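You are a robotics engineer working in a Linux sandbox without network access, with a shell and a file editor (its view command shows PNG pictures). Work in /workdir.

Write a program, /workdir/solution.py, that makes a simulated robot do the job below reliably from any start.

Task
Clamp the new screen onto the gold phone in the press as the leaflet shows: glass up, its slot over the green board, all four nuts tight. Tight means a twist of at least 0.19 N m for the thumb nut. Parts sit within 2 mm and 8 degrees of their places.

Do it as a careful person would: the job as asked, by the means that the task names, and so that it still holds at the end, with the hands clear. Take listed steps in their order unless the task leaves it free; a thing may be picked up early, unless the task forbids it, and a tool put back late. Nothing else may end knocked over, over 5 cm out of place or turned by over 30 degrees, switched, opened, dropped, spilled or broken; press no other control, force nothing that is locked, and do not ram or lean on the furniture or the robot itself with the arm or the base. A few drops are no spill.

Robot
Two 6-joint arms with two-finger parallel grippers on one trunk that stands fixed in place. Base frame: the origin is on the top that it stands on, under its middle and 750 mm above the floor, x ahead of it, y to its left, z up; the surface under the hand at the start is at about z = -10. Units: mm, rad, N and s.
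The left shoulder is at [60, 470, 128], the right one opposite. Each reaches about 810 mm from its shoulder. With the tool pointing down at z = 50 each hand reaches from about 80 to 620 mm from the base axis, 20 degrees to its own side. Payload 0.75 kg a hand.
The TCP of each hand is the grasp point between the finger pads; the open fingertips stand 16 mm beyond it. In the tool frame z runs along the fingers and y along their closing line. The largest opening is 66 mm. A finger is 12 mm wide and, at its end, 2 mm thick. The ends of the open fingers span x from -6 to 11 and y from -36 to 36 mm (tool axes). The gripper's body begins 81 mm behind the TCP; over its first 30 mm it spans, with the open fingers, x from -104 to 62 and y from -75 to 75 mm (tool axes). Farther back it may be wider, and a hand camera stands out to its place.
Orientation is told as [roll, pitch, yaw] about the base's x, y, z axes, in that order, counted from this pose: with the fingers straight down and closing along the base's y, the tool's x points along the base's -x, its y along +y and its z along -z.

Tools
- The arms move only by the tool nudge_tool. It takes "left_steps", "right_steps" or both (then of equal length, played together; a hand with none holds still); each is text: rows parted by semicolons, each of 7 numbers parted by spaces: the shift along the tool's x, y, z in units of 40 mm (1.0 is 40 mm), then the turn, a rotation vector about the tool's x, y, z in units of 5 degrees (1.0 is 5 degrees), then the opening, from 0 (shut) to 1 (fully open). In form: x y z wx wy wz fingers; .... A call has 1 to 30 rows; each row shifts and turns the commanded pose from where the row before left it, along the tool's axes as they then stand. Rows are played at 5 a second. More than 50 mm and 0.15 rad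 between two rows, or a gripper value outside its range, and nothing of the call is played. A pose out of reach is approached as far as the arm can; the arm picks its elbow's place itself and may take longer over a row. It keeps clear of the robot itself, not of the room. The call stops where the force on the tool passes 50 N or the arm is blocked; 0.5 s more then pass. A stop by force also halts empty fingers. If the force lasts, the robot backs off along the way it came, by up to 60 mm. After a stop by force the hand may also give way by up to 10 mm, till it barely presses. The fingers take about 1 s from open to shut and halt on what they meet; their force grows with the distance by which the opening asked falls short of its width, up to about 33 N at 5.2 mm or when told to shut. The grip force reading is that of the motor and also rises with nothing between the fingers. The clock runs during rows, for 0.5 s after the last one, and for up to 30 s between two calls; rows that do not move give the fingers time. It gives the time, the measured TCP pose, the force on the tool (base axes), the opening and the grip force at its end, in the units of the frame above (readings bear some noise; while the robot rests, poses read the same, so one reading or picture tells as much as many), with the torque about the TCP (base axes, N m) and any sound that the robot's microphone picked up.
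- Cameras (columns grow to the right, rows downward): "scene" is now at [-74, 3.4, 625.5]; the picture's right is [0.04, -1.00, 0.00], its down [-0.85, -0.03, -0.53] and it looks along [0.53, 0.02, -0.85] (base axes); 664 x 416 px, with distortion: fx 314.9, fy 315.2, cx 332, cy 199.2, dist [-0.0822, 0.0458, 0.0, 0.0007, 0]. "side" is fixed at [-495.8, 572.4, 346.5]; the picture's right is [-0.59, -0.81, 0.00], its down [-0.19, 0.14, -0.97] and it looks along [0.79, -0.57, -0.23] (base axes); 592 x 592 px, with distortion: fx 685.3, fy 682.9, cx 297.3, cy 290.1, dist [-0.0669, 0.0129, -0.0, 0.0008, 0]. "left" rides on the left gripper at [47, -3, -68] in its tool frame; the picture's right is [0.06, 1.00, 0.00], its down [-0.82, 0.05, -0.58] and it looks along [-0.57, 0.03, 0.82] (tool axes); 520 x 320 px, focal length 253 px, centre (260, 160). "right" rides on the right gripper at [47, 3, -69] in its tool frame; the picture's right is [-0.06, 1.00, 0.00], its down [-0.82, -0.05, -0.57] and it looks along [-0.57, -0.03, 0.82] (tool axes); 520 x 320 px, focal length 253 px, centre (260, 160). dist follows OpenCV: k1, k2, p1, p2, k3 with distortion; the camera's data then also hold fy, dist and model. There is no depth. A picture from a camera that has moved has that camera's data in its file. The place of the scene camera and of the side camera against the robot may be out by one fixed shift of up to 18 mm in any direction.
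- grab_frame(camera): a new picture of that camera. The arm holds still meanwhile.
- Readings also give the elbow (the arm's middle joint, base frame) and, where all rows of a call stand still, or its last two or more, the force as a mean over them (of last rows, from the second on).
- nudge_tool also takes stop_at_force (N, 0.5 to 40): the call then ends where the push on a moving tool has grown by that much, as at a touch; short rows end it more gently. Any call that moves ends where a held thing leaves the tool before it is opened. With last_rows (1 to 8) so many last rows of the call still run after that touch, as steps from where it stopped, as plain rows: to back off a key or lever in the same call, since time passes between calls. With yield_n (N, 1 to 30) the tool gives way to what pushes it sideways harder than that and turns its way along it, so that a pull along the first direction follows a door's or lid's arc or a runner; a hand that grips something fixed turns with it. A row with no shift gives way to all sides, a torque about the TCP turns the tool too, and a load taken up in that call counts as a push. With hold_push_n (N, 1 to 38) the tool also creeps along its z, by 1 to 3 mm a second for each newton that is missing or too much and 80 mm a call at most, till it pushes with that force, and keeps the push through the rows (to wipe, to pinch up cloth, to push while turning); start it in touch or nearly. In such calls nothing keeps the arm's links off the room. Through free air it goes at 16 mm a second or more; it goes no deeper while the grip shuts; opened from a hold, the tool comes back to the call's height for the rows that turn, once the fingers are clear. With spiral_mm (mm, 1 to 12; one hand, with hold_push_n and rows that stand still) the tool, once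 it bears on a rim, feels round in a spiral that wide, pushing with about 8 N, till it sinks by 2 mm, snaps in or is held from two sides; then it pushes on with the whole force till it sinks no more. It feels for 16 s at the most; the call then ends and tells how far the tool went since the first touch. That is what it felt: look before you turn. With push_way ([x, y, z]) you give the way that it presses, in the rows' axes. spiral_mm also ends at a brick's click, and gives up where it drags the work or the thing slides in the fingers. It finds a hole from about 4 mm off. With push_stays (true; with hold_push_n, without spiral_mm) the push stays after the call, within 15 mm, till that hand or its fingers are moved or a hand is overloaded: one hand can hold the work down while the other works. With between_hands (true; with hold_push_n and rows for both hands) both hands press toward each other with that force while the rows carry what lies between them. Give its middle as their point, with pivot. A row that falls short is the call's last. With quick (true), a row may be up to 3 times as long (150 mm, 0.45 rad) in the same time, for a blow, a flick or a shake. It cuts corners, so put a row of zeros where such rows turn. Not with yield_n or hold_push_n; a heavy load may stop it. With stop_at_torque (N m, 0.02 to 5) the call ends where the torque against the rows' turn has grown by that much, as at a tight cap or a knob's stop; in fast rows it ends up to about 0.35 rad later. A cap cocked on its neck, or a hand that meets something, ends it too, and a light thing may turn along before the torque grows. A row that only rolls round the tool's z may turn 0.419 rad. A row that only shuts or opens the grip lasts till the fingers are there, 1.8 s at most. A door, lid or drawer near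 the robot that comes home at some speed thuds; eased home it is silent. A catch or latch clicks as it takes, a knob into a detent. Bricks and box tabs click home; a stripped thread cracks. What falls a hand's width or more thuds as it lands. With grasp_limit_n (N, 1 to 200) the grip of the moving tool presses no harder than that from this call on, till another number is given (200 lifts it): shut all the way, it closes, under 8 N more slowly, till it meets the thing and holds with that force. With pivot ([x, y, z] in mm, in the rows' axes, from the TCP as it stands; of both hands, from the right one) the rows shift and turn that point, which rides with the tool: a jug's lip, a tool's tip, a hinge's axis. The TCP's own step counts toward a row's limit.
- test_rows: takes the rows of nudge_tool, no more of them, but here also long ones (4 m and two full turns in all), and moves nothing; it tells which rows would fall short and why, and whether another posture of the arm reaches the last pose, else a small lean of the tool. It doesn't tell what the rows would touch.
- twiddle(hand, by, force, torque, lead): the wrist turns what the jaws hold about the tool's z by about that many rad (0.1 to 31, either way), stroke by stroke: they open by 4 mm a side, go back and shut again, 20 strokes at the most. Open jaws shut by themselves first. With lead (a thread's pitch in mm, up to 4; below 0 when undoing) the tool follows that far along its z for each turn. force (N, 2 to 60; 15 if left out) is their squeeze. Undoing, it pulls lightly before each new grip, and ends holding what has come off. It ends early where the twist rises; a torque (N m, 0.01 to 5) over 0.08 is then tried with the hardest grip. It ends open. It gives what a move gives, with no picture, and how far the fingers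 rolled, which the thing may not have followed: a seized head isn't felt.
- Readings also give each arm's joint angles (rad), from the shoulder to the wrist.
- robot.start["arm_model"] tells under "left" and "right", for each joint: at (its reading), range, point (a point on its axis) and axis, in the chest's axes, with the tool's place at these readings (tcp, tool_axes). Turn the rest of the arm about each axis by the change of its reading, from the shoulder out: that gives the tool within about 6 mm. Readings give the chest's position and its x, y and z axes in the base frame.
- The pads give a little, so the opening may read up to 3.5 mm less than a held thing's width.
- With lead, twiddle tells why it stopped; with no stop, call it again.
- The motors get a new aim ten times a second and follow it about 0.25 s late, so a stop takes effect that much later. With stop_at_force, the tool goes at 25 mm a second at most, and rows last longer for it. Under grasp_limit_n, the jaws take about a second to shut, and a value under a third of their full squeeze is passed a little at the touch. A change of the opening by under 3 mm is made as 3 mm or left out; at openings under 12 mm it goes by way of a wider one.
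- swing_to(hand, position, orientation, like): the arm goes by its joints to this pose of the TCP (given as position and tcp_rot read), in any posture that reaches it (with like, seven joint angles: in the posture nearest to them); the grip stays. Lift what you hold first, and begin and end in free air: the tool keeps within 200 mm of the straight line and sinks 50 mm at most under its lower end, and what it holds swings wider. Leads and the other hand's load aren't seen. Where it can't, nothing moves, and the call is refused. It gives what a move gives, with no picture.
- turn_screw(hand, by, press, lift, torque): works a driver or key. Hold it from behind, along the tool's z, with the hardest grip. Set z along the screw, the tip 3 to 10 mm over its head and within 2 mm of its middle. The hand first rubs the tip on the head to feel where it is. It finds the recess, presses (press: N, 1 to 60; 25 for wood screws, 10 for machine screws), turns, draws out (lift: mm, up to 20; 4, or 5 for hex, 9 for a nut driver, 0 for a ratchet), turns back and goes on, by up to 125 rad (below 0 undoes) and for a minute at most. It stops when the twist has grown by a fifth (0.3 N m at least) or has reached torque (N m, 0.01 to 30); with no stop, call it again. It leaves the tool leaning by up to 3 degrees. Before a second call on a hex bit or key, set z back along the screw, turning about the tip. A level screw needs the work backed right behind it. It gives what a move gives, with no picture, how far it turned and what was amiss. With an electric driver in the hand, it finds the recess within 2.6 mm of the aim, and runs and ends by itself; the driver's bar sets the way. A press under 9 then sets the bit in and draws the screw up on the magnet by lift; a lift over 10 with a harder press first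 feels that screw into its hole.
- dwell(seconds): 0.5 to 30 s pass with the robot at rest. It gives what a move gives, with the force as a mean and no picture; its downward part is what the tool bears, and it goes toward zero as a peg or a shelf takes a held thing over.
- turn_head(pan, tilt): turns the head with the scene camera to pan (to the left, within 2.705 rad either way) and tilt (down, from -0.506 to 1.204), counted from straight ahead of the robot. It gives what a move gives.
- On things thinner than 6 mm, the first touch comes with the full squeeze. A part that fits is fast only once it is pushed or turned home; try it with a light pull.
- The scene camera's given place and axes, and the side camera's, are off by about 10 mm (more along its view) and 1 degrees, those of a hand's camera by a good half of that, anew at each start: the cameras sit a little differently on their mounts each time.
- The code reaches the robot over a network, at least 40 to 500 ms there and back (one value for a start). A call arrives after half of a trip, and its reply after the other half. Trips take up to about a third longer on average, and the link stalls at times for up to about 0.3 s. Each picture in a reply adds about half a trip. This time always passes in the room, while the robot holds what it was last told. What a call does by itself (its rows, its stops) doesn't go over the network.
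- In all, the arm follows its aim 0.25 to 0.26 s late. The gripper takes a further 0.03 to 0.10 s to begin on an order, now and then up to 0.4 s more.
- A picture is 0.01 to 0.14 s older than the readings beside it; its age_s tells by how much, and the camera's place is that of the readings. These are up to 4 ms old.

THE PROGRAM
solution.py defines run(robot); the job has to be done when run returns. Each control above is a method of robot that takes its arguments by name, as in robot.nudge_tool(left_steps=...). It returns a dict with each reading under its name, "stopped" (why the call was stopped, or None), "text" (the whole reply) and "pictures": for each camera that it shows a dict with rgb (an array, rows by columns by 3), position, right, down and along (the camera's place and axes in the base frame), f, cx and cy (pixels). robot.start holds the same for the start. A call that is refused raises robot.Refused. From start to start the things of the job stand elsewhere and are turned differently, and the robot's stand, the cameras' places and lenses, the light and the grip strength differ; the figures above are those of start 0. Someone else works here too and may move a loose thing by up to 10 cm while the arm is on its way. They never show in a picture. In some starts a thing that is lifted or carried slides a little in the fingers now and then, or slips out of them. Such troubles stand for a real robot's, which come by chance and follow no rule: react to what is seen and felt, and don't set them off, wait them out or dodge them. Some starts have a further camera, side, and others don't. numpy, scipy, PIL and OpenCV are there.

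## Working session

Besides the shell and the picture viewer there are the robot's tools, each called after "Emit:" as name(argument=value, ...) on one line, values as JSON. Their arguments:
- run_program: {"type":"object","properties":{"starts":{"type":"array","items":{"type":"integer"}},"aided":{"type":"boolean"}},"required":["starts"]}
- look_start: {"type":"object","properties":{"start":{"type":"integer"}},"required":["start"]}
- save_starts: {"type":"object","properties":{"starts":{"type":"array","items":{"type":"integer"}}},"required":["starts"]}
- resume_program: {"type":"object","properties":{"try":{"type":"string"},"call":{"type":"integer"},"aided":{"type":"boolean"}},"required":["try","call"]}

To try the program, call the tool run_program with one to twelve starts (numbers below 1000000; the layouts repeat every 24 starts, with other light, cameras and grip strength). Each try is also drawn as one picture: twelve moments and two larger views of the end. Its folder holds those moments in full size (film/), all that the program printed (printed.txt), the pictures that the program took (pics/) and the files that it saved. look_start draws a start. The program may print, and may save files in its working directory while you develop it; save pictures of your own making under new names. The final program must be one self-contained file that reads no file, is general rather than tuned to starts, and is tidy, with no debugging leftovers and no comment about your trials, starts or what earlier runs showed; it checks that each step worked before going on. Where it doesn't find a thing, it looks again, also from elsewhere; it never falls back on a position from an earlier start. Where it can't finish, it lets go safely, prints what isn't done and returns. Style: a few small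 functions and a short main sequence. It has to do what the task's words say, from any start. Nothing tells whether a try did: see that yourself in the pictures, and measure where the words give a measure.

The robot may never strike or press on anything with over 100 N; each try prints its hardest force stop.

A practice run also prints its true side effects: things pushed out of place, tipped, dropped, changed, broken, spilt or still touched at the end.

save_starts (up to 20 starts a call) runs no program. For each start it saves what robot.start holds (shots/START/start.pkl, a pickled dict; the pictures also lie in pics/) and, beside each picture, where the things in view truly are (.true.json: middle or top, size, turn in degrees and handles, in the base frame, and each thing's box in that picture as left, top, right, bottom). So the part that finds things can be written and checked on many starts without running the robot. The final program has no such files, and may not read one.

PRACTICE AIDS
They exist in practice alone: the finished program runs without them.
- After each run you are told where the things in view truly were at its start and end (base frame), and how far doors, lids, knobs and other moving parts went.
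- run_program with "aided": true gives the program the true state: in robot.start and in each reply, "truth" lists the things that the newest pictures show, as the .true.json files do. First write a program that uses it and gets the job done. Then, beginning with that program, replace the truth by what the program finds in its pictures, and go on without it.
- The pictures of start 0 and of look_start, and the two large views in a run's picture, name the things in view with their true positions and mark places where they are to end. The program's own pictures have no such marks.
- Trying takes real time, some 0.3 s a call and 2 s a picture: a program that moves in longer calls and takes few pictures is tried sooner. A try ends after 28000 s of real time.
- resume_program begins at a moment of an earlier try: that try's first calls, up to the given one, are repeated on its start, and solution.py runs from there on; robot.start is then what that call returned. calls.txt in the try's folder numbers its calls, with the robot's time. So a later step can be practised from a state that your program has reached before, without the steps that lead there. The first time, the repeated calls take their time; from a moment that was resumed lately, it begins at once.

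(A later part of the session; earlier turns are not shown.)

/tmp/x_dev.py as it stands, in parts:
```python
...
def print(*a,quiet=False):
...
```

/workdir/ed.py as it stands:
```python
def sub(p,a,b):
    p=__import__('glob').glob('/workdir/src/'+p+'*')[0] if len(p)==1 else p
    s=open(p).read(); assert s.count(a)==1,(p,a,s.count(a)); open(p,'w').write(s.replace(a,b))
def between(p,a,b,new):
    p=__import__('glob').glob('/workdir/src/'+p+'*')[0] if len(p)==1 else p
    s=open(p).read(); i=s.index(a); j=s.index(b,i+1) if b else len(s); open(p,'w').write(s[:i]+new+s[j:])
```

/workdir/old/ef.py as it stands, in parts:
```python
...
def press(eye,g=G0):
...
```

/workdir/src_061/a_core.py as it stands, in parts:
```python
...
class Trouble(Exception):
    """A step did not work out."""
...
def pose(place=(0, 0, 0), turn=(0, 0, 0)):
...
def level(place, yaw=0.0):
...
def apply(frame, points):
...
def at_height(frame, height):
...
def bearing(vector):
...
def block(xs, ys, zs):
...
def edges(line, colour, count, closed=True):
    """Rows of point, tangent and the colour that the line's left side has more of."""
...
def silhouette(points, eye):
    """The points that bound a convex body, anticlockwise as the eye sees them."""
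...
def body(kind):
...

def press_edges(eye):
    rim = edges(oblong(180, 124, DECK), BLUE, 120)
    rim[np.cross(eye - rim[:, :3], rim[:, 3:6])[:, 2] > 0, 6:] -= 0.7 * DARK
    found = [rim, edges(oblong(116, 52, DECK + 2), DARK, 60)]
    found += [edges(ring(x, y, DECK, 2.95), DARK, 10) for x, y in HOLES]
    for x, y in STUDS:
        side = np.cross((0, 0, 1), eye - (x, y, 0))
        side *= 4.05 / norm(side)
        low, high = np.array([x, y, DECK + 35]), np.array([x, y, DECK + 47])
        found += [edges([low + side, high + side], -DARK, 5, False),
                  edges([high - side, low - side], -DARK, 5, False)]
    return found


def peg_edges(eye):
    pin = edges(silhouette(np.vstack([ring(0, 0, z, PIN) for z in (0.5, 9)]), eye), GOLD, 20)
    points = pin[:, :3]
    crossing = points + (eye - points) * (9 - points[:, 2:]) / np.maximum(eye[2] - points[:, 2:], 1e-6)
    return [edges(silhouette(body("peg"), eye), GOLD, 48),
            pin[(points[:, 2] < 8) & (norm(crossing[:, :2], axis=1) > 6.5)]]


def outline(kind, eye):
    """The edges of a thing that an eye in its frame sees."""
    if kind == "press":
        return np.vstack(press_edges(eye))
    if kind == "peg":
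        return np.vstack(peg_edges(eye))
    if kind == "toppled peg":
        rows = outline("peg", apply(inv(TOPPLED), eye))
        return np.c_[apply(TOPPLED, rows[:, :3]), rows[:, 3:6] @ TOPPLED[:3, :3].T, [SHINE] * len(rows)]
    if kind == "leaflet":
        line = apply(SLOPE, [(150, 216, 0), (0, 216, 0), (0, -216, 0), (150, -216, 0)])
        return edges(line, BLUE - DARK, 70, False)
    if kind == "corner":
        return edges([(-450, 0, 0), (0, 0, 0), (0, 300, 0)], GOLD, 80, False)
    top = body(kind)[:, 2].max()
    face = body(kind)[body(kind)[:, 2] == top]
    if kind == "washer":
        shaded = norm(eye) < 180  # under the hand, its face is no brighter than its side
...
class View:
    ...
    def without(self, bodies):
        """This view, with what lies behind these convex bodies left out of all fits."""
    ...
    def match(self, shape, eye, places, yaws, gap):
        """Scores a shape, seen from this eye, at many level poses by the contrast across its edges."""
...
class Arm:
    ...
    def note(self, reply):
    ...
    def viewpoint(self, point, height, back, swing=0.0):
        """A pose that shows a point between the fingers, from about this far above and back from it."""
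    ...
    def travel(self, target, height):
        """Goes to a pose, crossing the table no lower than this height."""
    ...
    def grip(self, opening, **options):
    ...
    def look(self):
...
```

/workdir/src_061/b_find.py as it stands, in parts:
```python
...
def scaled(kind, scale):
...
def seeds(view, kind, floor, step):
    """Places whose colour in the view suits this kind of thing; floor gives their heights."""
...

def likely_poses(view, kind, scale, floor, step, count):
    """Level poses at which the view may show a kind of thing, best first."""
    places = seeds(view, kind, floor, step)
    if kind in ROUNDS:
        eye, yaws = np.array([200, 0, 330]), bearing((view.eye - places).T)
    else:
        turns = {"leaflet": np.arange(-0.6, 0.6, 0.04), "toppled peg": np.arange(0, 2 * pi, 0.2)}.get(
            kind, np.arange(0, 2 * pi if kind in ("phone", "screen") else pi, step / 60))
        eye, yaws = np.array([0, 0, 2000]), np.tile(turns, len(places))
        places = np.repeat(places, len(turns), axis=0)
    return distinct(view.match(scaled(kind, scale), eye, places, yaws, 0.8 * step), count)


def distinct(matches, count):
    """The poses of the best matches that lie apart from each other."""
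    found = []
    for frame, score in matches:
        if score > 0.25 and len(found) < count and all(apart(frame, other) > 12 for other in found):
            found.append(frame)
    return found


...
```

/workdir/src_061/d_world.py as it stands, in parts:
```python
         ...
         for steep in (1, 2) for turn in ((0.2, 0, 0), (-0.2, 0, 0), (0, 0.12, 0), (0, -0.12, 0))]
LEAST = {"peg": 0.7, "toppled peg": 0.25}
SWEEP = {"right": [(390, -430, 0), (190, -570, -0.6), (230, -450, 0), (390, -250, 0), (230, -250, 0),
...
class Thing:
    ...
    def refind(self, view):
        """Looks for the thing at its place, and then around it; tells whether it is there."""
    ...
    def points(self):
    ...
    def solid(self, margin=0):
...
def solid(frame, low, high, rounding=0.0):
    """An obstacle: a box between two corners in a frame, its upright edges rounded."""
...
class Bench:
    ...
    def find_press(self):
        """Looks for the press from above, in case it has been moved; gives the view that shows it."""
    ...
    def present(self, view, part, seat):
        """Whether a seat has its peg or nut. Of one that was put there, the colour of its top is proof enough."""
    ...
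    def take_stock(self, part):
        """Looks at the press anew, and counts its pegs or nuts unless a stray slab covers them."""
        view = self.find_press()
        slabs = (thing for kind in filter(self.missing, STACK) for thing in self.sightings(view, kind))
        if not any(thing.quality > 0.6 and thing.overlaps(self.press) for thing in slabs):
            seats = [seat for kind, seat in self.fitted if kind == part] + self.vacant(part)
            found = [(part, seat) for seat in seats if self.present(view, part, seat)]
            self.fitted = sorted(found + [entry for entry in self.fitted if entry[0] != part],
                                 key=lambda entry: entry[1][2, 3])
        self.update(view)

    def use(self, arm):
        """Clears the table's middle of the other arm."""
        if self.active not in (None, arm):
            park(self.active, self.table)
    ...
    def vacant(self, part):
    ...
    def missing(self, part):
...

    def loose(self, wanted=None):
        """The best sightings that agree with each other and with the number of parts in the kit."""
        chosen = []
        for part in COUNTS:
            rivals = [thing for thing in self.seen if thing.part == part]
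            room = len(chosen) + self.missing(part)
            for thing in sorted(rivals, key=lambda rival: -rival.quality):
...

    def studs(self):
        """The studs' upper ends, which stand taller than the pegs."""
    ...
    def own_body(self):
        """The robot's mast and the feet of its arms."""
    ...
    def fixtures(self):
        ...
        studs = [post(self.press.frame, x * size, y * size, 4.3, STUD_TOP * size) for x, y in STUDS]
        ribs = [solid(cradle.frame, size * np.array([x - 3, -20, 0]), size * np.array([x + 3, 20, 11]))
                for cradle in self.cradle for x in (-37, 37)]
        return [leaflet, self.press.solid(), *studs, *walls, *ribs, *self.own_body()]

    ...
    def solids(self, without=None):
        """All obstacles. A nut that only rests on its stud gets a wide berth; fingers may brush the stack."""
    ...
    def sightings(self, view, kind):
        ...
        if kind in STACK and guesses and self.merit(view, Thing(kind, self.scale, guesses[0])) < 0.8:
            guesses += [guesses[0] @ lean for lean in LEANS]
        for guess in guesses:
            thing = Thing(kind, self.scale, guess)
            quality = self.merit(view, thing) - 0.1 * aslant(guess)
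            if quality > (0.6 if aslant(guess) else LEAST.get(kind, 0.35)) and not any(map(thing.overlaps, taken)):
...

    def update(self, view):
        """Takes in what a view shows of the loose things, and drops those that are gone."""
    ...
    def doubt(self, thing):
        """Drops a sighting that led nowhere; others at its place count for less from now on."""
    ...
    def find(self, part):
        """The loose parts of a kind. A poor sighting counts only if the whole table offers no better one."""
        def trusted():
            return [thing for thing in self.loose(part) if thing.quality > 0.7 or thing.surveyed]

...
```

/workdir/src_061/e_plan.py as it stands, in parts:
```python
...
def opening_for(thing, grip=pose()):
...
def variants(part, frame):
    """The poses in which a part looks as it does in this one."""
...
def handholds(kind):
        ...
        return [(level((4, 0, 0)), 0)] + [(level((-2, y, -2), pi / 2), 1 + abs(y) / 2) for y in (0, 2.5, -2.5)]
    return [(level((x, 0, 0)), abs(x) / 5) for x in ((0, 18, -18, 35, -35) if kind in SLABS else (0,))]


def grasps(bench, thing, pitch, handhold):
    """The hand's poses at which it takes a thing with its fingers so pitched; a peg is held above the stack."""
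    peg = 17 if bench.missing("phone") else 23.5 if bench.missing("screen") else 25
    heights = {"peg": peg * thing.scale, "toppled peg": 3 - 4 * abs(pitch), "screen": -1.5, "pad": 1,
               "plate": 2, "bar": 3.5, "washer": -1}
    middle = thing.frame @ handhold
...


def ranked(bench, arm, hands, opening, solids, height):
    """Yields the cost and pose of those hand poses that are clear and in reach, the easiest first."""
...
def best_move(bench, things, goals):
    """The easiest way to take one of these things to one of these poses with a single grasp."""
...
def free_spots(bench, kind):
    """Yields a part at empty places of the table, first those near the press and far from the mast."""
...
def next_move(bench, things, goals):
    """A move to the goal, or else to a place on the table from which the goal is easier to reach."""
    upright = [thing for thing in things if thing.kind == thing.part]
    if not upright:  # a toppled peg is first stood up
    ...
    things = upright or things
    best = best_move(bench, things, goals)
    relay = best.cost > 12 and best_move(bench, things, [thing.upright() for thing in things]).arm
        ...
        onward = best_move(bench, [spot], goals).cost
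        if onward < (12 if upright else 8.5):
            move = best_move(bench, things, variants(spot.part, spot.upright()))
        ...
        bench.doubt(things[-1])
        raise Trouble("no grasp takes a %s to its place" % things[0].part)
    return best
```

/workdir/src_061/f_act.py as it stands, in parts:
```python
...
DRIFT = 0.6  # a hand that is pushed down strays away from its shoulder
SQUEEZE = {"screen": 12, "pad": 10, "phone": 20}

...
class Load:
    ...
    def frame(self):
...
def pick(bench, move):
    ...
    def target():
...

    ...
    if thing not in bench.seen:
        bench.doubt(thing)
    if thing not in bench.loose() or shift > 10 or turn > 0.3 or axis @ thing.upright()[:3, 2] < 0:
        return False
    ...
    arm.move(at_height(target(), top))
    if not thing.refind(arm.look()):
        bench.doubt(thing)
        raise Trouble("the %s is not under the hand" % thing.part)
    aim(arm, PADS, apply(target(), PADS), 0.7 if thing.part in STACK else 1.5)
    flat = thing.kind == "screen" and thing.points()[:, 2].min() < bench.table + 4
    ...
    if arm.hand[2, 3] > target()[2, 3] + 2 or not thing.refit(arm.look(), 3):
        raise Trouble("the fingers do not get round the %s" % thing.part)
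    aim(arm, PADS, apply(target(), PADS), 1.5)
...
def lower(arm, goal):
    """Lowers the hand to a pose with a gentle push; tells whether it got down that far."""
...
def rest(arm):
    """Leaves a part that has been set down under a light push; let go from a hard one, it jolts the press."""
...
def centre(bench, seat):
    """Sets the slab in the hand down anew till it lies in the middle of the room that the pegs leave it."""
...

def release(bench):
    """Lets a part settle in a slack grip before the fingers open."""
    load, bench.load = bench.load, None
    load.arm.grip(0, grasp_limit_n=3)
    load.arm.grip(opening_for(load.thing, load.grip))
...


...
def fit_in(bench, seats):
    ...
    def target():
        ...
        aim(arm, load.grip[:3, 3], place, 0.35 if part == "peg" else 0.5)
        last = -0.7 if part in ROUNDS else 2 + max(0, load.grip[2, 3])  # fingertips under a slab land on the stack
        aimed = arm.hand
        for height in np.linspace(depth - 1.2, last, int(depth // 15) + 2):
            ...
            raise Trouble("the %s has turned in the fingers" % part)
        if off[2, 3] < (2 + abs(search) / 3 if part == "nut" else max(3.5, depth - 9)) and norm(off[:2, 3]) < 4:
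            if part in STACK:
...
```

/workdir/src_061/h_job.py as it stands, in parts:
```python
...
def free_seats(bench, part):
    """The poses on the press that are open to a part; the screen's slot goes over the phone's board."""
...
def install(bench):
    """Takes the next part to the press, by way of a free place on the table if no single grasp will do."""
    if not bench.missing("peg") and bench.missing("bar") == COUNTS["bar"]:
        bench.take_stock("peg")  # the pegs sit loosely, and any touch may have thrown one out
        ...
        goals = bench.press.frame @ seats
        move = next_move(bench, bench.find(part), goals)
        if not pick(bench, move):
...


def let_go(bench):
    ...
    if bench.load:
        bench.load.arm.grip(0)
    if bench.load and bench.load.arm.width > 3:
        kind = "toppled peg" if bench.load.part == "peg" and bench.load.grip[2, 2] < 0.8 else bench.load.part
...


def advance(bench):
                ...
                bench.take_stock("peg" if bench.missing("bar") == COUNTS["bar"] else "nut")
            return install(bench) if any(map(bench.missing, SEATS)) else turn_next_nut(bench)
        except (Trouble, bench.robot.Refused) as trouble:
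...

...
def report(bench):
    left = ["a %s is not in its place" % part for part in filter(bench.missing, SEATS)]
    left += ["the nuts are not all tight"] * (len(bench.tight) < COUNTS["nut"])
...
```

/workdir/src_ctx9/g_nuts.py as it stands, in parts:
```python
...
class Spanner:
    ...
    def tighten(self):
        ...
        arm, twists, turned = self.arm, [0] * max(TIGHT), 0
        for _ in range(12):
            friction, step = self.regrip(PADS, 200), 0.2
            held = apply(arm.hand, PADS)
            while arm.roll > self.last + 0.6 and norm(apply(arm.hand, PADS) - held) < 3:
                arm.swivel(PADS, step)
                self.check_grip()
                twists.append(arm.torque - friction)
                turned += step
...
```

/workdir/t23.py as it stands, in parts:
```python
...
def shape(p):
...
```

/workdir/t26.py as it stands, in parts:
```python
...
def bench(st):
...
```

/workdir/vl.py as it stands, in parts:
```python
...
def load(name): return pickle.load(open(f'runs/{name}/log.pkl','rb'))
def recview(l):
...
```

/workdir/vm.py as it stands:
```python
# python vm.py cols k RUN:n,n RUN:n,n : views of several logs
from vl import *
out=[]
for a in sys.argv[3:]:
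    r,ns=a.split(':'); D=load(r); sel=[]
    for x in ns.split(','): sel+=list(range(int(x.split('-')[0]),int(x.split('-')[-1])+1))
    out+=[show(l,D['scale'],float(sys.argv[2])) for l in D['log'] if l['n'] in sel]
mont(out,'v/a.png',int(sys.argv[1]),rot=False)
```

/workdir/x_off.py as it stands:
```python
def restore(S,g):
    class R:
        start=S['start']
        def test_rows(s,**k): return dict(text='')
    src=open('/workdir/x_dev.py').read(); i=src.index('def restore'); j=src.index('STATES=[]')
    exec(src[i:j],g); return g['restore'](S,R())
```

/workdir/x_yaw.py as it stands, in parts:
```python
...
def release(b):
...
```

```bash
cd /workdir && rm -f v/a.png; python vm.py 3 1 061_start120:1120-1139,570-578,648-655; ./tt 061_start120 551 580; python t106.py 061_start120 1120 1200
```

```text
 551 toppled peg [392. -24.] q0.54 right -0.3 [4. 0. 0.] cost 9.5 RELAY [410. 15.8]
 552 move z190.0 [ 1.7 -0.1 1.4 -0.9 0.2 -0.3] F [ 5.6 -2.6 2.4]
 553 move z110.0 [ 1.2 -3.9 -9.5 -1.2 0.7 0. ] F [-10. -16.1 -2.7]
 555 grip 23.1 0.0
 556 move z45.0 [ 2.8 -0.2 -2.6 -0.2 0.2 -0.4] F [2.1 3.1 2.9]
 557 move z17.6 [ 0.7 0.8 2.1 0.2 -0.3 0.2] F [1.7 2.5 4.7]
 558 refit toppled peg 0.66 [ 0.4 -0.5 -0.6 -0.3 -5.8 0.8] z-1.1
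 560 trim [-0.7 -1.3] moved [-2.4 -3.8]
 561 lower z2.0 [0.1 2.5 1.9 0.3 0.1 0. ] F [ 0.6 -1.5 2.7]
 562 refit toppled peg 0.72 [ 0.2 -0. -0.2 -0. -0.7 0. ] z-1.3
 564 trim [ 1.7 -0.1] moved [1. 0.7]
 565 grip 10.0 33.3
 566 move z28.3 [ 1.3 2.3 6. 0.4 -0.4 0. ] F [ 0.6 -0.8 -5.1]
 567 load 0.74 0.82 0.79 [-22.4 -0.1 6.6] pitch 106.9
 569 move z115.8 [-1.3 1.3 -4.4 -0.2 0.3 0.3] F [-13.1 -17.2 -4.4]
 570 move z36.0 [ 0.2 0.3 0.5 -0.1 0. -0. ] F [1.8 3.8 3.8]
 572 move z15.8 [ 0.3 -1.3 0.7 0.1 -0.1 -0.1] F [2. 2.5 2.9]
 573 lower z4.8 [-0.2 -0.7 0.3 0.1 -0. -0.2] F [2.1 2. 2.8]
 574 grip 11.1 4.1
 575 grip 22.8 0.1
 576 move z86.0 [ 1.4 2.4 2.9 0.4 -0. 0.2] F [-2.7 -1.9 -5.4]
 577 grip 65.5 0.0
 578 peg [409. 34.] q0.85 right -0.3 [0. 0. 0.] cost 5.3 
 579 move z110.0 [-0.4 -2.1 -4. -0.4 0.2 -0.3] F [12.9 18.1 2.2]
1139 6 pad [] ['0/0.00', '0/0.00'] | plate [] ['0/0.00', '1/0.00'] | 
1149 6 pad [] ['0/0.00', '0/0.00'] | plate [] ['1/0.00', '1/0.00'] | 
1193 6 pad [] ['0/0.00', '0/0.00'] | plate [] ['0/0.00', '0/0.00'] | 
```

View /workdir/v/a.png

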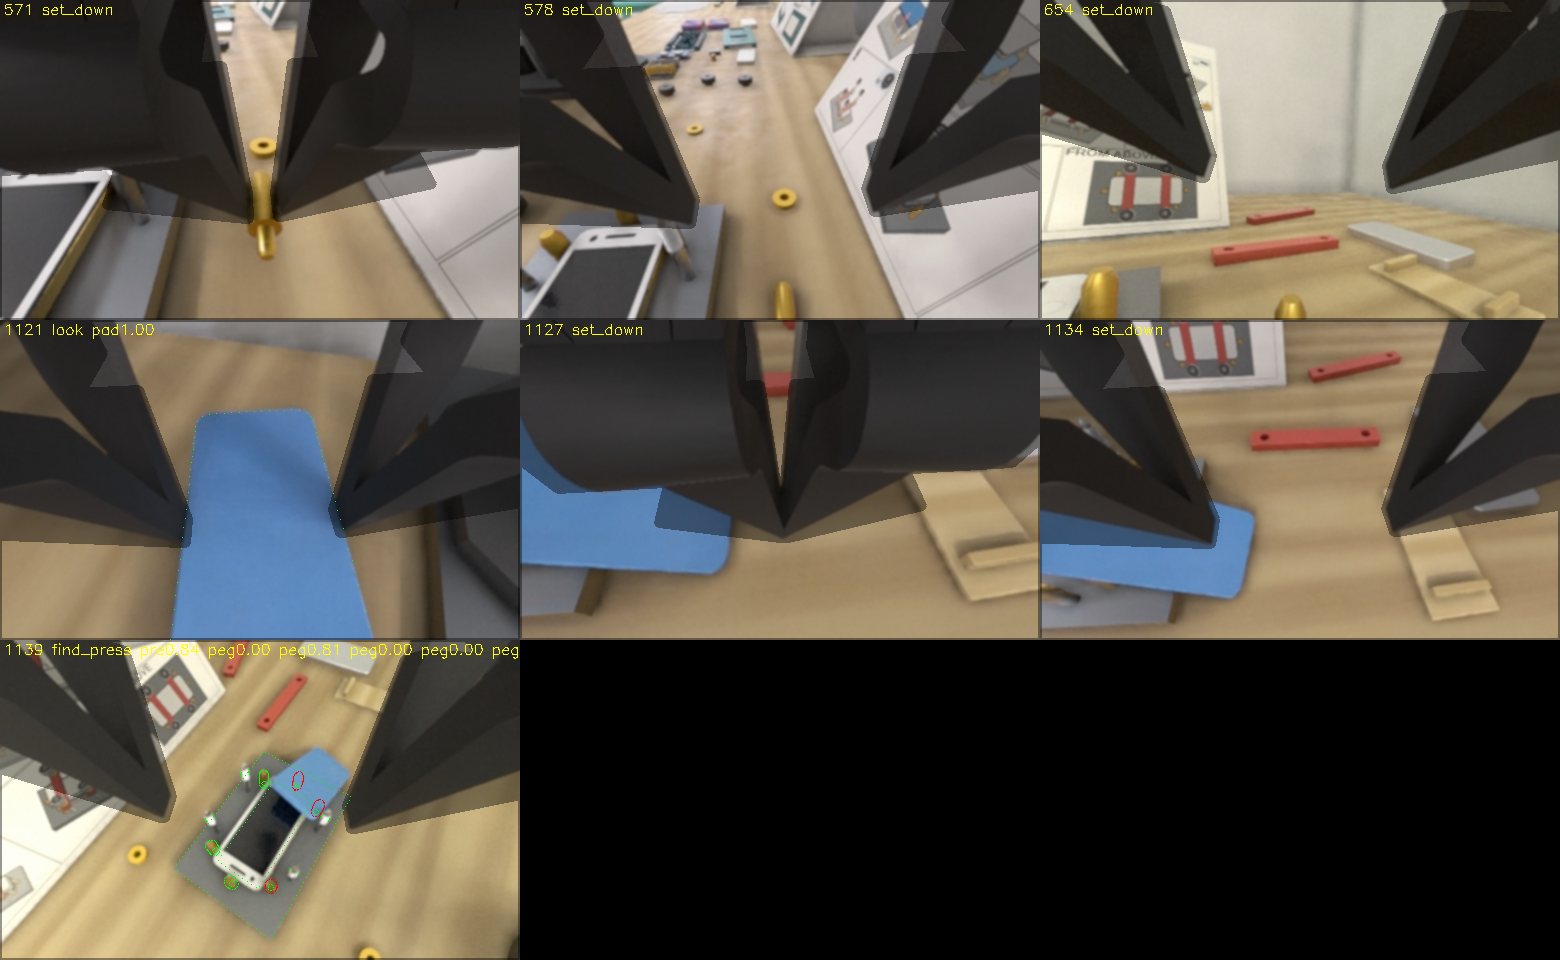

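```bash
cd /workdir && python t76.py 061_start120:1149:1189:pad; ./tt 061_start120 1121 1128; grep -v "^      " runs/061_start125/trace.txt | cut -c1-150 | sed -n 16,44p;  grep -v "^      " runs/061_start139/trace.txt | cut -c1-150 | sed -n 22,32p
```

```text
061_start120 1.3s/view bar0.89 bar0.87 tra0.94 pla0.98 13 aslant [('plate', 0.6)]
 1121 load 1.00 [-2.8 -0.2 -1.5] pitch 0.1
 !! stopped 1123 row 2 (right hand): the held thing left the tool; the commanded pose is now the
 1123 move z111.6 [ -3.3 -47.9 -5. -0.9 -0.2 -16.5] F [-4.4 -7.3 -3. ]
 TROUBLE 1123 move
Setback: the right arm was stopped: stopped in row 2 (right hand): the held thing left the tool; the commanded pose is now the measured one.
 1124 grip 10.7 0.1
 1125 move z111.5 [-0.3 -1.1 1.3 0.7 -0.2 -0.4] F [5.4 8.2 0.6]
 1126 move z31.5 [ 0.5 -2.1 -2.7 0.1 0.1 -0.5] F [1.9 1.5 3.5]
 1128 move z11.5 [-0.6 -0.6 0.2 -0.5 0. 0.4] F [-1.4 -2.6 2.2]
   TROUBLE 356 pick
Setback: the phone is not under the hand.
step 6 phone call 360 t 666
survey 401 s 0.946 [168.5 -58.6  -4.6] [ 664. -695.] -4.3 tra0.76 15
   497 phone [ 158. -260.] q0.91 right 0 [0. 0. 0.] cost 10.1 
step 7 screen call 529 t 895
   531 screen [ 243. -334.] q0.90 right 0 [0. 0. 0.] cost 3.6 
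   TROUBLE 544 fit_in
Setback: the screen lies too far off in the hand.
   !! stopped 546  row 26 (right hand): the held thing left the tool; the commanded pose is now th
   TROUBLE 546 move
Setback: the right arm was stopped: stopped in row 26 (right hand): the held thing left the tool; the commanded pose is now the measured one.
step 7 screen call 551 t 949
survey 592 s 0.946 [168.4 -58.5  -4.9] [ 664. -695.] -4.3 tra0.75 14
   637 screen [ 226. -275.] q0.97 right 0 [0. 0. 0.] cost 7.7 
   TROUBLE 648 pick
Setback: the fingers do not get round the screen.
step 7 screen call 652 t 1094
   720 screen [ 230. -278.] q0.99 right 0 [0. 0. 0.] cost 10.5 
   TROUBLE 729 pick
Setback: the fingers do not get round the screen.
step 7 screen call 733 t 1144
   795 screen [ 230. -278.] q1.00 right 0 [0. 0. 0.] cost 9.0 
   TROUBLE 804 pick
Setback: the fingers do not get round the screen.
step 7 screen call 808 t 1198
   876 screen [ 230. -278.] q0.99 right 0 [0. 0. 0.] cost 9.9 
   TROUBLE 885 pick
Setback: the fingers do not get round the screen.
step 8 pad call 836 t 1114
   840 pad [ 554. -303.] q0.99 right 0 [0. 0. 0.] cost 3.4 
step 9 plate call 893 t 1258
   896 plate [ 408. -452.] q0.90 right 0 [0. 0. 0.] cost 2.4 
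step 10 bar call 956 t 1385
   970 bar [450. -48.] q0.92 right -0.15 [0. 0. 0.] cost 2.9 
step 11 bar call 1001 t 1454
   TROUBLE 1037 next_move
Setback: no grasp takes a bar to its place.
step 11 bar call 1042 t 1478
survey 1082 s 0.929 [244.6   1.9  -8.5] [ 717. -610.] 1.0 bar0.66 10Traceback (most recent call last):
  File "/workdir/t76.py", line 18, in <module>
    x=x.split(':'); go(x[0],int(x[1]),int(x[2]),x[3] if len(x)>3 else None)
                    ~~^^^^^^^^^^^^^^^^^^^^^^^^^^^^^^^^^^^^^^^^^^^^^^^^^^^^^
  File "/workdir/t76.py", line 14, in go
    t=b.loose(part)[0]; print('  ',t.frame[:3,3]-(0,0,b.table),Rotation.from_matrix(t.frame[:3,:3]).as_euler('xyz',degrees=True),'low',t.points()[:,2].min()-b.table)
      ~~~~~~~~~~~~~^^^
IndexError: list index out of range
```

```bash
cd /workdir && for r in runs/0{38,42,49,51,60,61}_start*; do grep -H "held thing left the tool" $r/trace.txt | grep "stopped [0-9]" | awk -v r=$r '{print r, $4}'; done | while read r n; do p=$(grep -E "^step" $r/trace.txt | awk -v n=$n '$5<=n{p=$3} END{print p}'); echo -n "${r:5}:$n:$p "; done
```

```text
038_start0:904:nuts 038_start16:345:screen 038_start2:444:screen 038_start23:771:bar 042_start32:512:plate 042_start32:987:nuts 042_start42:1887:nuts 049_start40:453:screen 049_start61:331:screen 049_start68:310:phone 049_start72:637:peg 060_start23:615:phone 060_start36:633:phone 060_start47:592:phone 060_start55:755:phone 060_start55:1360:screen 060_start55:1440:screen 060_start55:1499:screen 060_start8:456:phone 060_start8:800:phone 060_start8:1032:screen 061_start120:1123:pad 061_start121:659:bar 061_start122:697:pad 061_start125:546:screen 061_start128:354:screen 061_start128:435:screen 061_start140:845:washer 
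```

```bash
cd /workdir && cat > t120.py <<'E'
# standing-peg sightings: quality vs height
from vl import *
import x_off
from multiprocessing import Pool
def go(r):
    D=load(r); out=[]
    for l in D['log']:
        if l['by'] in('survey',) and (l['n']<100 or r[-3:] in('120','123') and l['n']<900):
            S=([s for s in D['states'] if s['n']<=l['n']] or D['states'][:1])[-1]; b=x_off.restore(S,globals())
            if not b.missing('peg'): continue
            v=recview(l).without([b.leaflet.points(),*b.studs()])
            for t in b.sightings(v,'peg'): out.append((r[-3:],l['n'],*t.frame[:2,3].round(),round(t.frame[2,3]-b.table,1),round(float(t.quality),2)))
    return out
if __name__=='__main__':
    R=sum(Pool(2).map(go,['061_start%d'%s for s in (120,121,122,123,125,127,128,134,136,139,140,143)]),[])
    A=np.array([x[4:] for x in R])
    for lo,hi in ((.7,.75),(.75,.8),(.8,.9),(.9,1.1)):
        m=(A[:,1]>=lo)&(A[:,1]<hi); print(lo,m.sum(),np.percentile(A[m,0],[0,5,25,50,75,95,100]).round(1))
    print([tuple(float(y) for y in x) for x in R if abs(x[4])>7 or x[5]<.75])
E
timeout 500 python t120.py
```

```text
0.7 29 [-6.5 -4.7 -0.7  0.3  0.7  4.3  5.5]
0.75 38 [-5.1 -2.1 -1.1 -0.1  0.6  4.   5. ]
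0.8 108 [-6.7 -4.7 -1.3 -0.8 -0.1  4.1  5.2]
0.9 155 [-6.9 -2.4 -1.3 -0.8 -0.4  0.2  4.8]
[(120.0, 79.0, 517.0, 329.0, -0.8, 0.71), (120.0, 81.0, 261.0, 128.0, 0.9, 0.74), (120.0, 85.0, 104.0, 84.0, 0.4, 0.71), (120.0, 89.0, 414.0, 118.0, -0.7, 0.74), (120.0, 625.0, 156.0, 74.0, -0.2, 0.7), (120.0, 625.0, 104.0, 84.0, 0.3, 0.7), (120.0, 826.0, 284.0, 541.0, -4.3, 0.74), (120.0, 838.0, 156.0, 74.0, -0.1, 0.7), (121.0, 60.0, 406.0, -243.0, 0.7, 0.74), (121.0, 62.0, 350.0, -205.0, -0.6, 0.7), (121.0, 66.0, 350.0, -206.0, 0.7, 0.7), (123.0, 69.0, 390.0, -215.0, 2.4, 0.71), (123.0, 73.0, 390.0, 208.0, 0.3, 0.7), (123.0, 83.0, 235.0, 331.0, -0.6, 0.73), (125.0, 69.0, 344.0, 56.0, 4.1, 0.72), (127.0, 71.0, 401.0, 115.0, -0.2, 0.7), (127.0, 81.0, 171.0, 47.0, -1.1, 0.72), (127.0, 83.0, 360.0, 95.0, -1.2, 0.71), (128.0, 65.0, 142.0, 67.0, -1.4, 0.71), (128.0, 85.0, 477.0, 194.0, -5.0, 0.73), (136.0, 81.0, 300.0, 147.0, -6.5, 0.71), (136.0, 83.0, 47.0, 58.0, 0.7, 0.74), (136.0, 87.0, 480.0, 234.0, 5.5, 0.72), (139.0, 73.0, 372.0, 179.0, 0.8, 0.72), (140.0, 73.0, 372.0, -114.0, -0.3, 0.74), (140.0, 77.0, 414.0, 343.0, 0.8, 0.72), (140.0, 81.0, 362.0, 332.0, 0.7, 0.74), (140.0, 81.0, 339.0, 224.0, 4.5, 0.74), (140.0, 85.0, 349.0, 223.0, 0.4, 0.72)]
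```

```bash
cd /workdir && cat > t121.py <<'E'
from vl import *
import x_off
D=load('061_start139'); S=[s for s in D['states'] if s['n']==1001][0]; b=x_off.restore(S,globals())
t=b.loose('bar')[0]; print(t.frame[:3,3],np.degrees(bearing(t.frame[:,0])),b.table)
g=b.press.frame@free_seats(b,'bar')
for hh in (0,18,-18,35,-35,50,-50):
    out=[]
    for p in PITCHES:
        for a in b.arms:
            hs=grasps(b,t,p,level((hh,0,0)))
            for c,h in ranked(b,a,hs,opening_for(t),b.solids(without=t),OVER_PEGS):
                out.append('%s%.2f/y%d:%.1f'%(a.name[0],p,np.degrees(bearing(h[:,0])),c)); break
    print(hh,*out)
for c in D['calls']:
    if 1001<c[0]<=1037 and c[0]%4==0: print(c[0],c[3]['text'][:230].replace('\n',' '))
E
python t121.py
```

```text
[  88.18 -331.73   -8.94] 160.1122274110983 -8.743534367922361
0
18
-18
35
-35
50 r-0.45/y-19:2.0 r0.45/y160:1.5 r-0.60/y-19:2.4 r0.60/y160:2.0 r-0.72/y-19:2.8 r0.72/y160:2.3
-50
1004 right hand would fall short: row 5, 6, 7, 8, 9 (row 5: the arm would meet the robot's body; short by 18.0 mm and 0.14 rad; no clear posture reaches the last pose from here)
1008 right hand would fall short: row 5, 6, 7, 8, 9 (row 5: the arm would meet the robot's body; short by 16.0 mm and 0.14 rad; no clear posture reaches the last pose from here)
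1012 right hand would fall short: row 5, 6, 7, 8, 9 (row 5: the arm would meet the robot's body; short by 12.0 mm and 0.105 rad; no clear posture reaches the last pose from here)
1016 right hand would fall short: row 5, 6, 7, 8, 9 (row 5: the arm would meet the robot's body; short by 10.0 mm and 0.087 rad; no clear posture reaches the last pose from here; it does with the tool turned by [-0.384, -0.244, -0.262]
1020 right hand would fall short: row 5, 6, 7, 8, 9 (row 5: the arm would meet the robot's body; short by 19.0 mm and 0.052 rad; no clear posture reaches the last pose from here)
1024 right hand would fall short: row 5, 6, 7, 8, 9 (row 5: the arm would meet the robot's body; short by 10.0 mm and 0.017 rad; no clear posture reaches the last pose from here; it does with the tool turned by [-0.436, 0.175, -0.227] 
1028 right hand would fall short: row 5, 6, 7, 8, 9 (row 5: the arm would meet the robot's body; short by 7.0 mm and 0.017 rad; no clear posture reaches the last pose from here; it does with the tool turned by [-0.401, 0.175, -0.297] r
1032 right hand would fall short: row 5, 6, 9 (row 5: the arm would meet the robot's body; short by 4.0 mm and 0.017 rad; no clear posture reaches the last pose from here; it does with the tool turned by [-0.175, 0.07, -0.175] rad abou
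1036 right hand would fall short: row 5, 6, 7, 8, 9 (row 5: the arm would meet the robot's body; short by 22.0 mm and 0.175 rad; no clear posture reaches the last pose from here)
```

```bash
cd /workdir && cat > t122.py <<'E'
from vl import *
import glob
for r in ['061_start139','051_start67','049_start43']:
    try: D=load(r)
    except Exception as e: print(r,e); continue
    for S in D['states'][1:2]+D['states'][10:12]:
        print(r,S['n'],[(F[:2,3].round().tolist(),round(np.degrees(bearing(F[:,0]))),round(float(q),2)) for k,F,q in S['seen'] if k=='bar' and q>.6])
E
python t122.py; grep -v "^      " runs/051_start67/trace.txt | grep " bar "; grep -v "^      " runs/061_start139/trace.txt | cut -c1-150 | sed -n 33,50p; rm -f v/a.png; python vm.py 3 1 061_start139:1050-1058 061_start125:643-648
```

```text
061_start139 119 [([449.0, -47.0], 95, 0.94), ([88.0, -332.0], 160, 0.75)]
061_start139 893 [([450.0, -48.0], 95, 0.92), ([88.0, -332.0], 160, 0.75)]
061_start139 956 [([450.0, -48.0], 95, 0.92), ([88.0, -332.0], 160, 0.75)]
051_start67 137 [([450.0, -49.0], 95, 0.96), ([89.0, -333.0], 160, 0.92)]
051_start67 1590 [([89.0, -333.0], 160, 0.85), ([449.0, -46.0], 95, 0.98)]
051_start67 1622 [([89.0, -333.0], 160, 0.85), ([449.0, -46.0], 95, 0.98)]
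049_start43 [Errno 2] No such file or directory: 'runs/049_start43/log.pkl'
step 10 bar call 1749 t 1696
   1763 bar [449. -46.] q0.98 right (-0.15, 0) cost 2.7 
step 11 bar call 1791 t 1748
   1855 bar [  89. -333.] q0.85 right (0.72, 35) cost 16.8 RELAY [340. -70.]
   1880 bar [341. -69.] q0.77 right (0, 0) cost 2.5 
   TROUBLE 1116 next_move
Setback: no grasp takes a bar to its place.
step 11 bar call 1120 t 1562
survey 1160 s 0.929 [244.7   2.1  -8.1] [ 717. -610.] 1.0 bar0.48 10
   TROUBLE 1196 next_move
Setback: no grasp takes a bar to its place.
step 11 bar call 1200 t 1644
survey 1240 s 0.929 [244.9   1.9  -8.3] [ 717. -610.] 1.0 bar0.54 10
   TROUBLE 1272 next_move
Setback: no grasp takes a bar to its place.
step 11 bar call 1276 t 1725
survey 1316 s 0.929 [244.6   2.   -8. ] [ 717. -610.] 1.0 bar0.36 10
   TROUBLE 1350 next_move
Setback: no grasp takes a bar to its place.
step 11 bar call 1354 t 1811
survey 1394 s 0.929 [244.8   2.1  -7.7] [ 717. -610.] 1.0 bar0.26 10
   TROUBLE 1428 next_move
Setback: no grasp takes a bar to its place.
```

View /workdir/v/a.png

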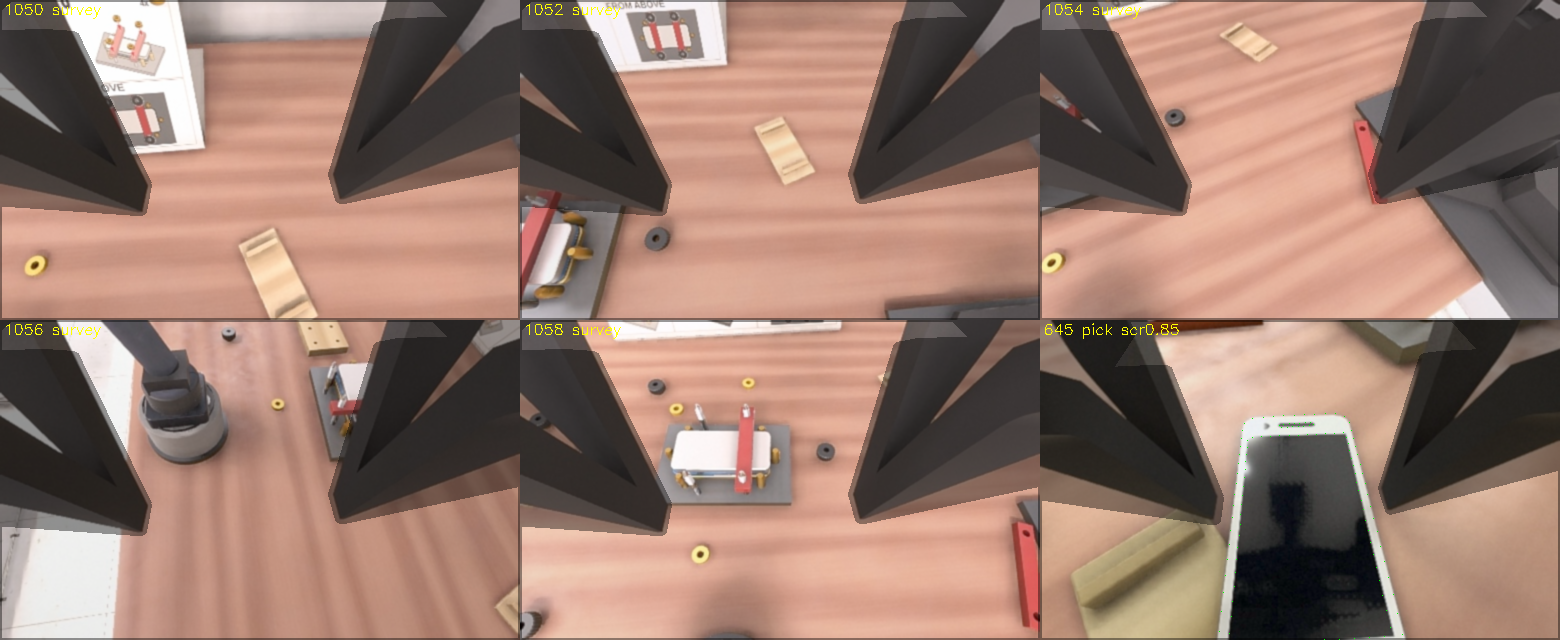

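```bash
cd /workdir && cat > p22.py <<'E'
from ed import *
# tilted shapes
sub('a','''def press_edges(eye):''','''def tilted(shape, lean):
    """A shape that is put at this pose within its own frame."""
    def leaning(eye):
        rows = shape(apply(inv(lean), eye))
        return np.c_[apply(lean, rows[:, :3]), rows[:, 3:6] @ lean[:3, :3].T, rows[:, 6:]]
    return leaning


def press_edges(eye):''')
sub('a','''        rows = outline("peg", apply(inv(TOPPLED), eye))
        return np.c_[apply(TOPPLED, rows[:, :3]), rows[:, 3:6] @ TOPPLED[:3, :3].T, [SHINE] * len(rows)]
''','''        return tilted(lambda inner: np.vstack(peg_edges(inner, SHINE)), TOPPLED)(eye)
''')
sub('a','np.vstack(peg_edges(eye))','np.vstack(peg_edges(eye, GOLD))')
sub('a','def peg_edges(eye):','def peg_edges(eye, colour):')
sub('a','eye), GOLD, 20)','eye), colour, 20)')
sub('a','edges(silhouette(body("peg"), eye), GOLD, 48)','edges(silhouette(body("peg"), eye), colour, 48)')
between('b','def likely_poses','def distinct','''def trial_poses(view, kind, floor, step):
    """The eye, places and yaws with which to match a kind of thing to a view."""
    places = seeds(view, kind, floor, step)
    if kind in ROUNDS:
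        return np.array([200, 0, 330]), places, bearing((view.eye - places).T)
    turns = {"leaflet": np.arange(-0.6, 0.6, 0.04), "toppled peg": np.arange(0, 2 * pi, 0.2)}.get(
        kind, np.arange(0, 2 * pi if kind in ("phone", "screen") else pi, step / 60))
    return np.array([0, 0, 2000]), np.repeat(places, len(turns), axis=0), np.tile(turns, len(places))


def likely_poses(view, kind, scale, floor, step, count):
    """Level poses at which the view may show a kind of thing, best first."""
    return distinct(view.match(scaled(kind, scale), *trial_poses(view, kind, floor, step), 0.8 * step), count)


def leaning_poses(view, kind, scale, height):
    """Poses at which the view may show a slab that leans on something, with its middle at about this height."""
    trials, matches = trial_poses(view, kind, lambda x, y: height, 7), []
    for turn in block(np.linspace(-0.5, 0.5, 5), np.linspace(-0.5, 0.5, 5), 0):
        lean = pose(turn=turn + (0, 0.06, 0))
        matches += [(frame @ lean, score) for frame, score in view.match(tilted(scaled(kind, scale), lean), *trials, 5)[:1]]
    return [frame for frame, score in sorted(matches, key=lambda match: -match[1])[:6] if score > 0.25]


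''')
sub('d','''            guesses += [guesses[0] @ lean for lean in LEANS]
''','''            guesses += [guesses[0] @ lean for lean in LEANS]
        if kind in SLABS and kind == self.next_part() and self.setbacks:
            guesses += leaning_poses(view, kind, self.scale, self.table + 25)
''')
sub('d','''    def loose(self, wanted=None):''','''    def next_part(self):
        return next(filter(self.missing, SEATS), None)

    def astray(self, thing):
        """Whether a part has to be laid out anew: a toppled peg, or a slab that may lie on top of the pegs."""
        return thing.kind != thing.part or (thing.kind in SLABS
                                            and thing.points()[:, 2].max() > self.table + 34 * self.scale)

    def loose(self, wanted=None):''')
between('d','''        view = self.find_press()
        slabs''','    def use','''        view = self.find_press()
        if self.next_part() in SLABS:
            self.update(view)
            if any(map(self.astray, self.find(self.next_part()))):
                return
        seats = [seat for kind, seat in self.fitted if kind == part] + self.vacant(part)
        found = [(part, seat) for seat in seats if self.present(view, part, seat)]
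        self.fitted = sorted(found + [entry for entry in self.fitted if entry[0] != part],
                             key=lambda entry: entry[1][2, 3])
        self.update(view)

''')
sub('d','''        ribs = [solid(cradle.frame, size * np.array([x - 3, -20, 0]), size * np.array([x + 3, 20, 11]))
                for cradle in self.cradle for x in (-37, 37)]
        return [leaflet, self.press.solid(), *studs, *walls, *ribs, *self.own_body()]''','''        cradle = [solid(thing.frame, *size * corners) for thing in self.cradle for corners in CRADLE]
        return [leaflet, self.press.solid(), *studs, *walls, *cradle, *self.own_body()]''')
sub('d','LEAST = {','CRADLE = np.array([[(-51, -23.5, 0), (51, 23.5, 3)], [(-40, -20, 0), (-34, 20, 11)], [(34, -20, 0), (40, 20, 11)]])\nLEAST = {')
sub('d','thing.quality > 0.7 or thing.surveyed','thing.quality > 0.75 or thing.surveyed')
sub('e','(0, 18, -18, 35, -35)','(0, 18, -18, 35, -35, 49, -49)')
sub('e','''"screen": -1.5, "pad": 1,
               "plate": 2,''','''"screen": -0.5, "pad": 2.3,
               "plate": 3,''')
between('e','''    upright = [thing for thing in things if thing.kind == thing.part]''','    best = best_move(bench, things, goals)','''    ready, part = [thing for thing in things if not bench.astray(thing)], things[0].part
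    if not ready:
        goals = [goal for spot in islice(free_spots(bench, part), 0, 24, 3) for goal in variants(part, spot.frame)]
    things = ready or things
''')
sub('e','(12 if upright else 8.5)','(12 if ready else 8.5)')
sub('e','its place" % things[0].part','its place" % part')
sub('f','''    if not thing.refind(arm.look()):
        bench.doubt(thing)
        raise Trouble("the %s is not under the hand" % thing.part)
''','''    if not thing.refind(arm.look()) or thing.kind == "peg" and abs(thing.points()[:, 2].max() + 6 - top) > 11:
        bench.doubt(thing)
        return False
''')
sub('f','''        raise Trouble("the fingers do not get round the %s" % thing.part)''','''        bench.doubt(thing)
        raise Trouble("the fingers do not get round the %s" % thing.part)''')
sub('f','''        last = -0.7 if part in ROUNDS else 2 + max(0, load.grip[2, 3])  # fingertips under a slab land on the stack
''','''        last = -0.7 if part in ROUNDS else (HOVER if part == "screen" else 2) + max(0, load.grip[2, 3])
''')
between('f','''        if off[2, 3] < (2 + abs(search)''','            release(bench)','''        if off[2, 3] < (2 + abs(search) / 3 if part == "nut" else max(3.5, depth - 9, last + 2)) and norm(off[:2, 3]) < 4:
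            if part == "screen":
                aim(arm, load.grip[:3, 3], apply(bench.press.frame, seat[:3, 3]), 0.9)
            else:
                if part in STACK:
                    lower(arm, at_height(arm.hand, target()[2, 3] + last + 1))
                rest(arm)
            if part in ("pad", "plate"):
                centre(bench, seat)
''')
sub('f','''SQUEEZE = {''','''HOVER = 5  # the fingertips reach below the thin screen; opened while they bear on the phone, they jolt the pegs out
SQUEEZE = {''')
sub('f','''        release(bench)
        bench.update(arm.look())
''','''        release(bench)
        arm.travel(arm.viewpoint(goal[:3, 3], 140, 40), bench.table + CLEAR)
        bench.update(arm.look())
''')
between('h','''    if not bench.missing("peg") and''','''        move = next_move''','''    for _ in range(12):
        if not bench.missing("peg") and bench.missing("bar") == COUNTS["bar"]:
            bench.take_stock("peg")  # the pegs sit loosely, and any touch may have thrown one out
        part = bench.next_part()
        seats = free_seats(bench, part)
        goals = bench.press.frame @ seats
''')
sub('h','''        bench.load.arm.grip(0)
    if''','''        bench.load.arm.note(bench.robot.dwell(seconds=1.5))  # empty fingers need time to shut
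    if''')
sub('h','install(bench) if any(map(bench.missing, SEATS)) else','install(bench) if bench.next_part() else')
E
python p22.py && ./mk && python lint.py; cat > t123.py <<'E'
from vl import *
import x_off
r,a,b_,part=sys.argv[1],int(sys.argv[2]),int(sys.argv[3]),sys.argv[4]
D=load(r); S=[s for s in D['states'] if s['n']<=a][-1]; b=x_off.restore(S,globals()); b.setbacks=1; pics=[]
for l in D['log']:
    if a<=l['n']<=b_ and l['by'] in('survey','find_press'):
        v=recview(l).without([b.leaflet.points(),*b.studs()]); t0=time.time(); T=list(b.sightings(v,part))
        print(l['n'],'%.1fs'%(time.time()-t0),*['%.2f%s%s'%(t.quality,(t.frame[:3,3]-(0,0,b.table)).round(),t.frame[:2,2].round(2).tolist()) for t in sorted(T,key=lambda t:-t.quality)[:3]])
E
python t123.py 061_start120 1122 1189 pad
```

```text
1840 solution.py
undefined top z
undefined top x
undefined top y
undefined top part
undefined top height
undefined top steep
undefined top turn
undefined top kind
undefined top size
long [658, 1533]
1139 1.3s 0.65[293. -51.  30.][-0.22, -0.44] 0.64[293. -51.  30.][-0.21, -0.44] 0.61[293. -51.  31.][-0.19, -0.45]
1149 1.3s 0.67[294. -52.  29.][-0.21, -0.44] 0.65[294. -52.  29.][-0.21, -0.44]
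1153 0.0s
1155 0.0s
1157 0.0s
1159 0.0s
1161 0.0s
1163 0.0s
1165 1.3s 0.62[295. -51.  27.][-0.22, -0.4] 0.61[295. -51.  28.][-0.25, -0.4]
1167 1.4s
1169 0.0s
1173 1.3s
1175 0.1s
1177 0.0s
1179 0.0s
1181 0.0s
1183 0.0s
1185 0.0s
1187 1.3s 0.71[295. -54.  25.][-0.19, -0.44] 0.66[294. -53.  28.][-0.21, -0.44] 0.62[292. -55.  28.][-0.22, -0.47]
1189 0.0s
```

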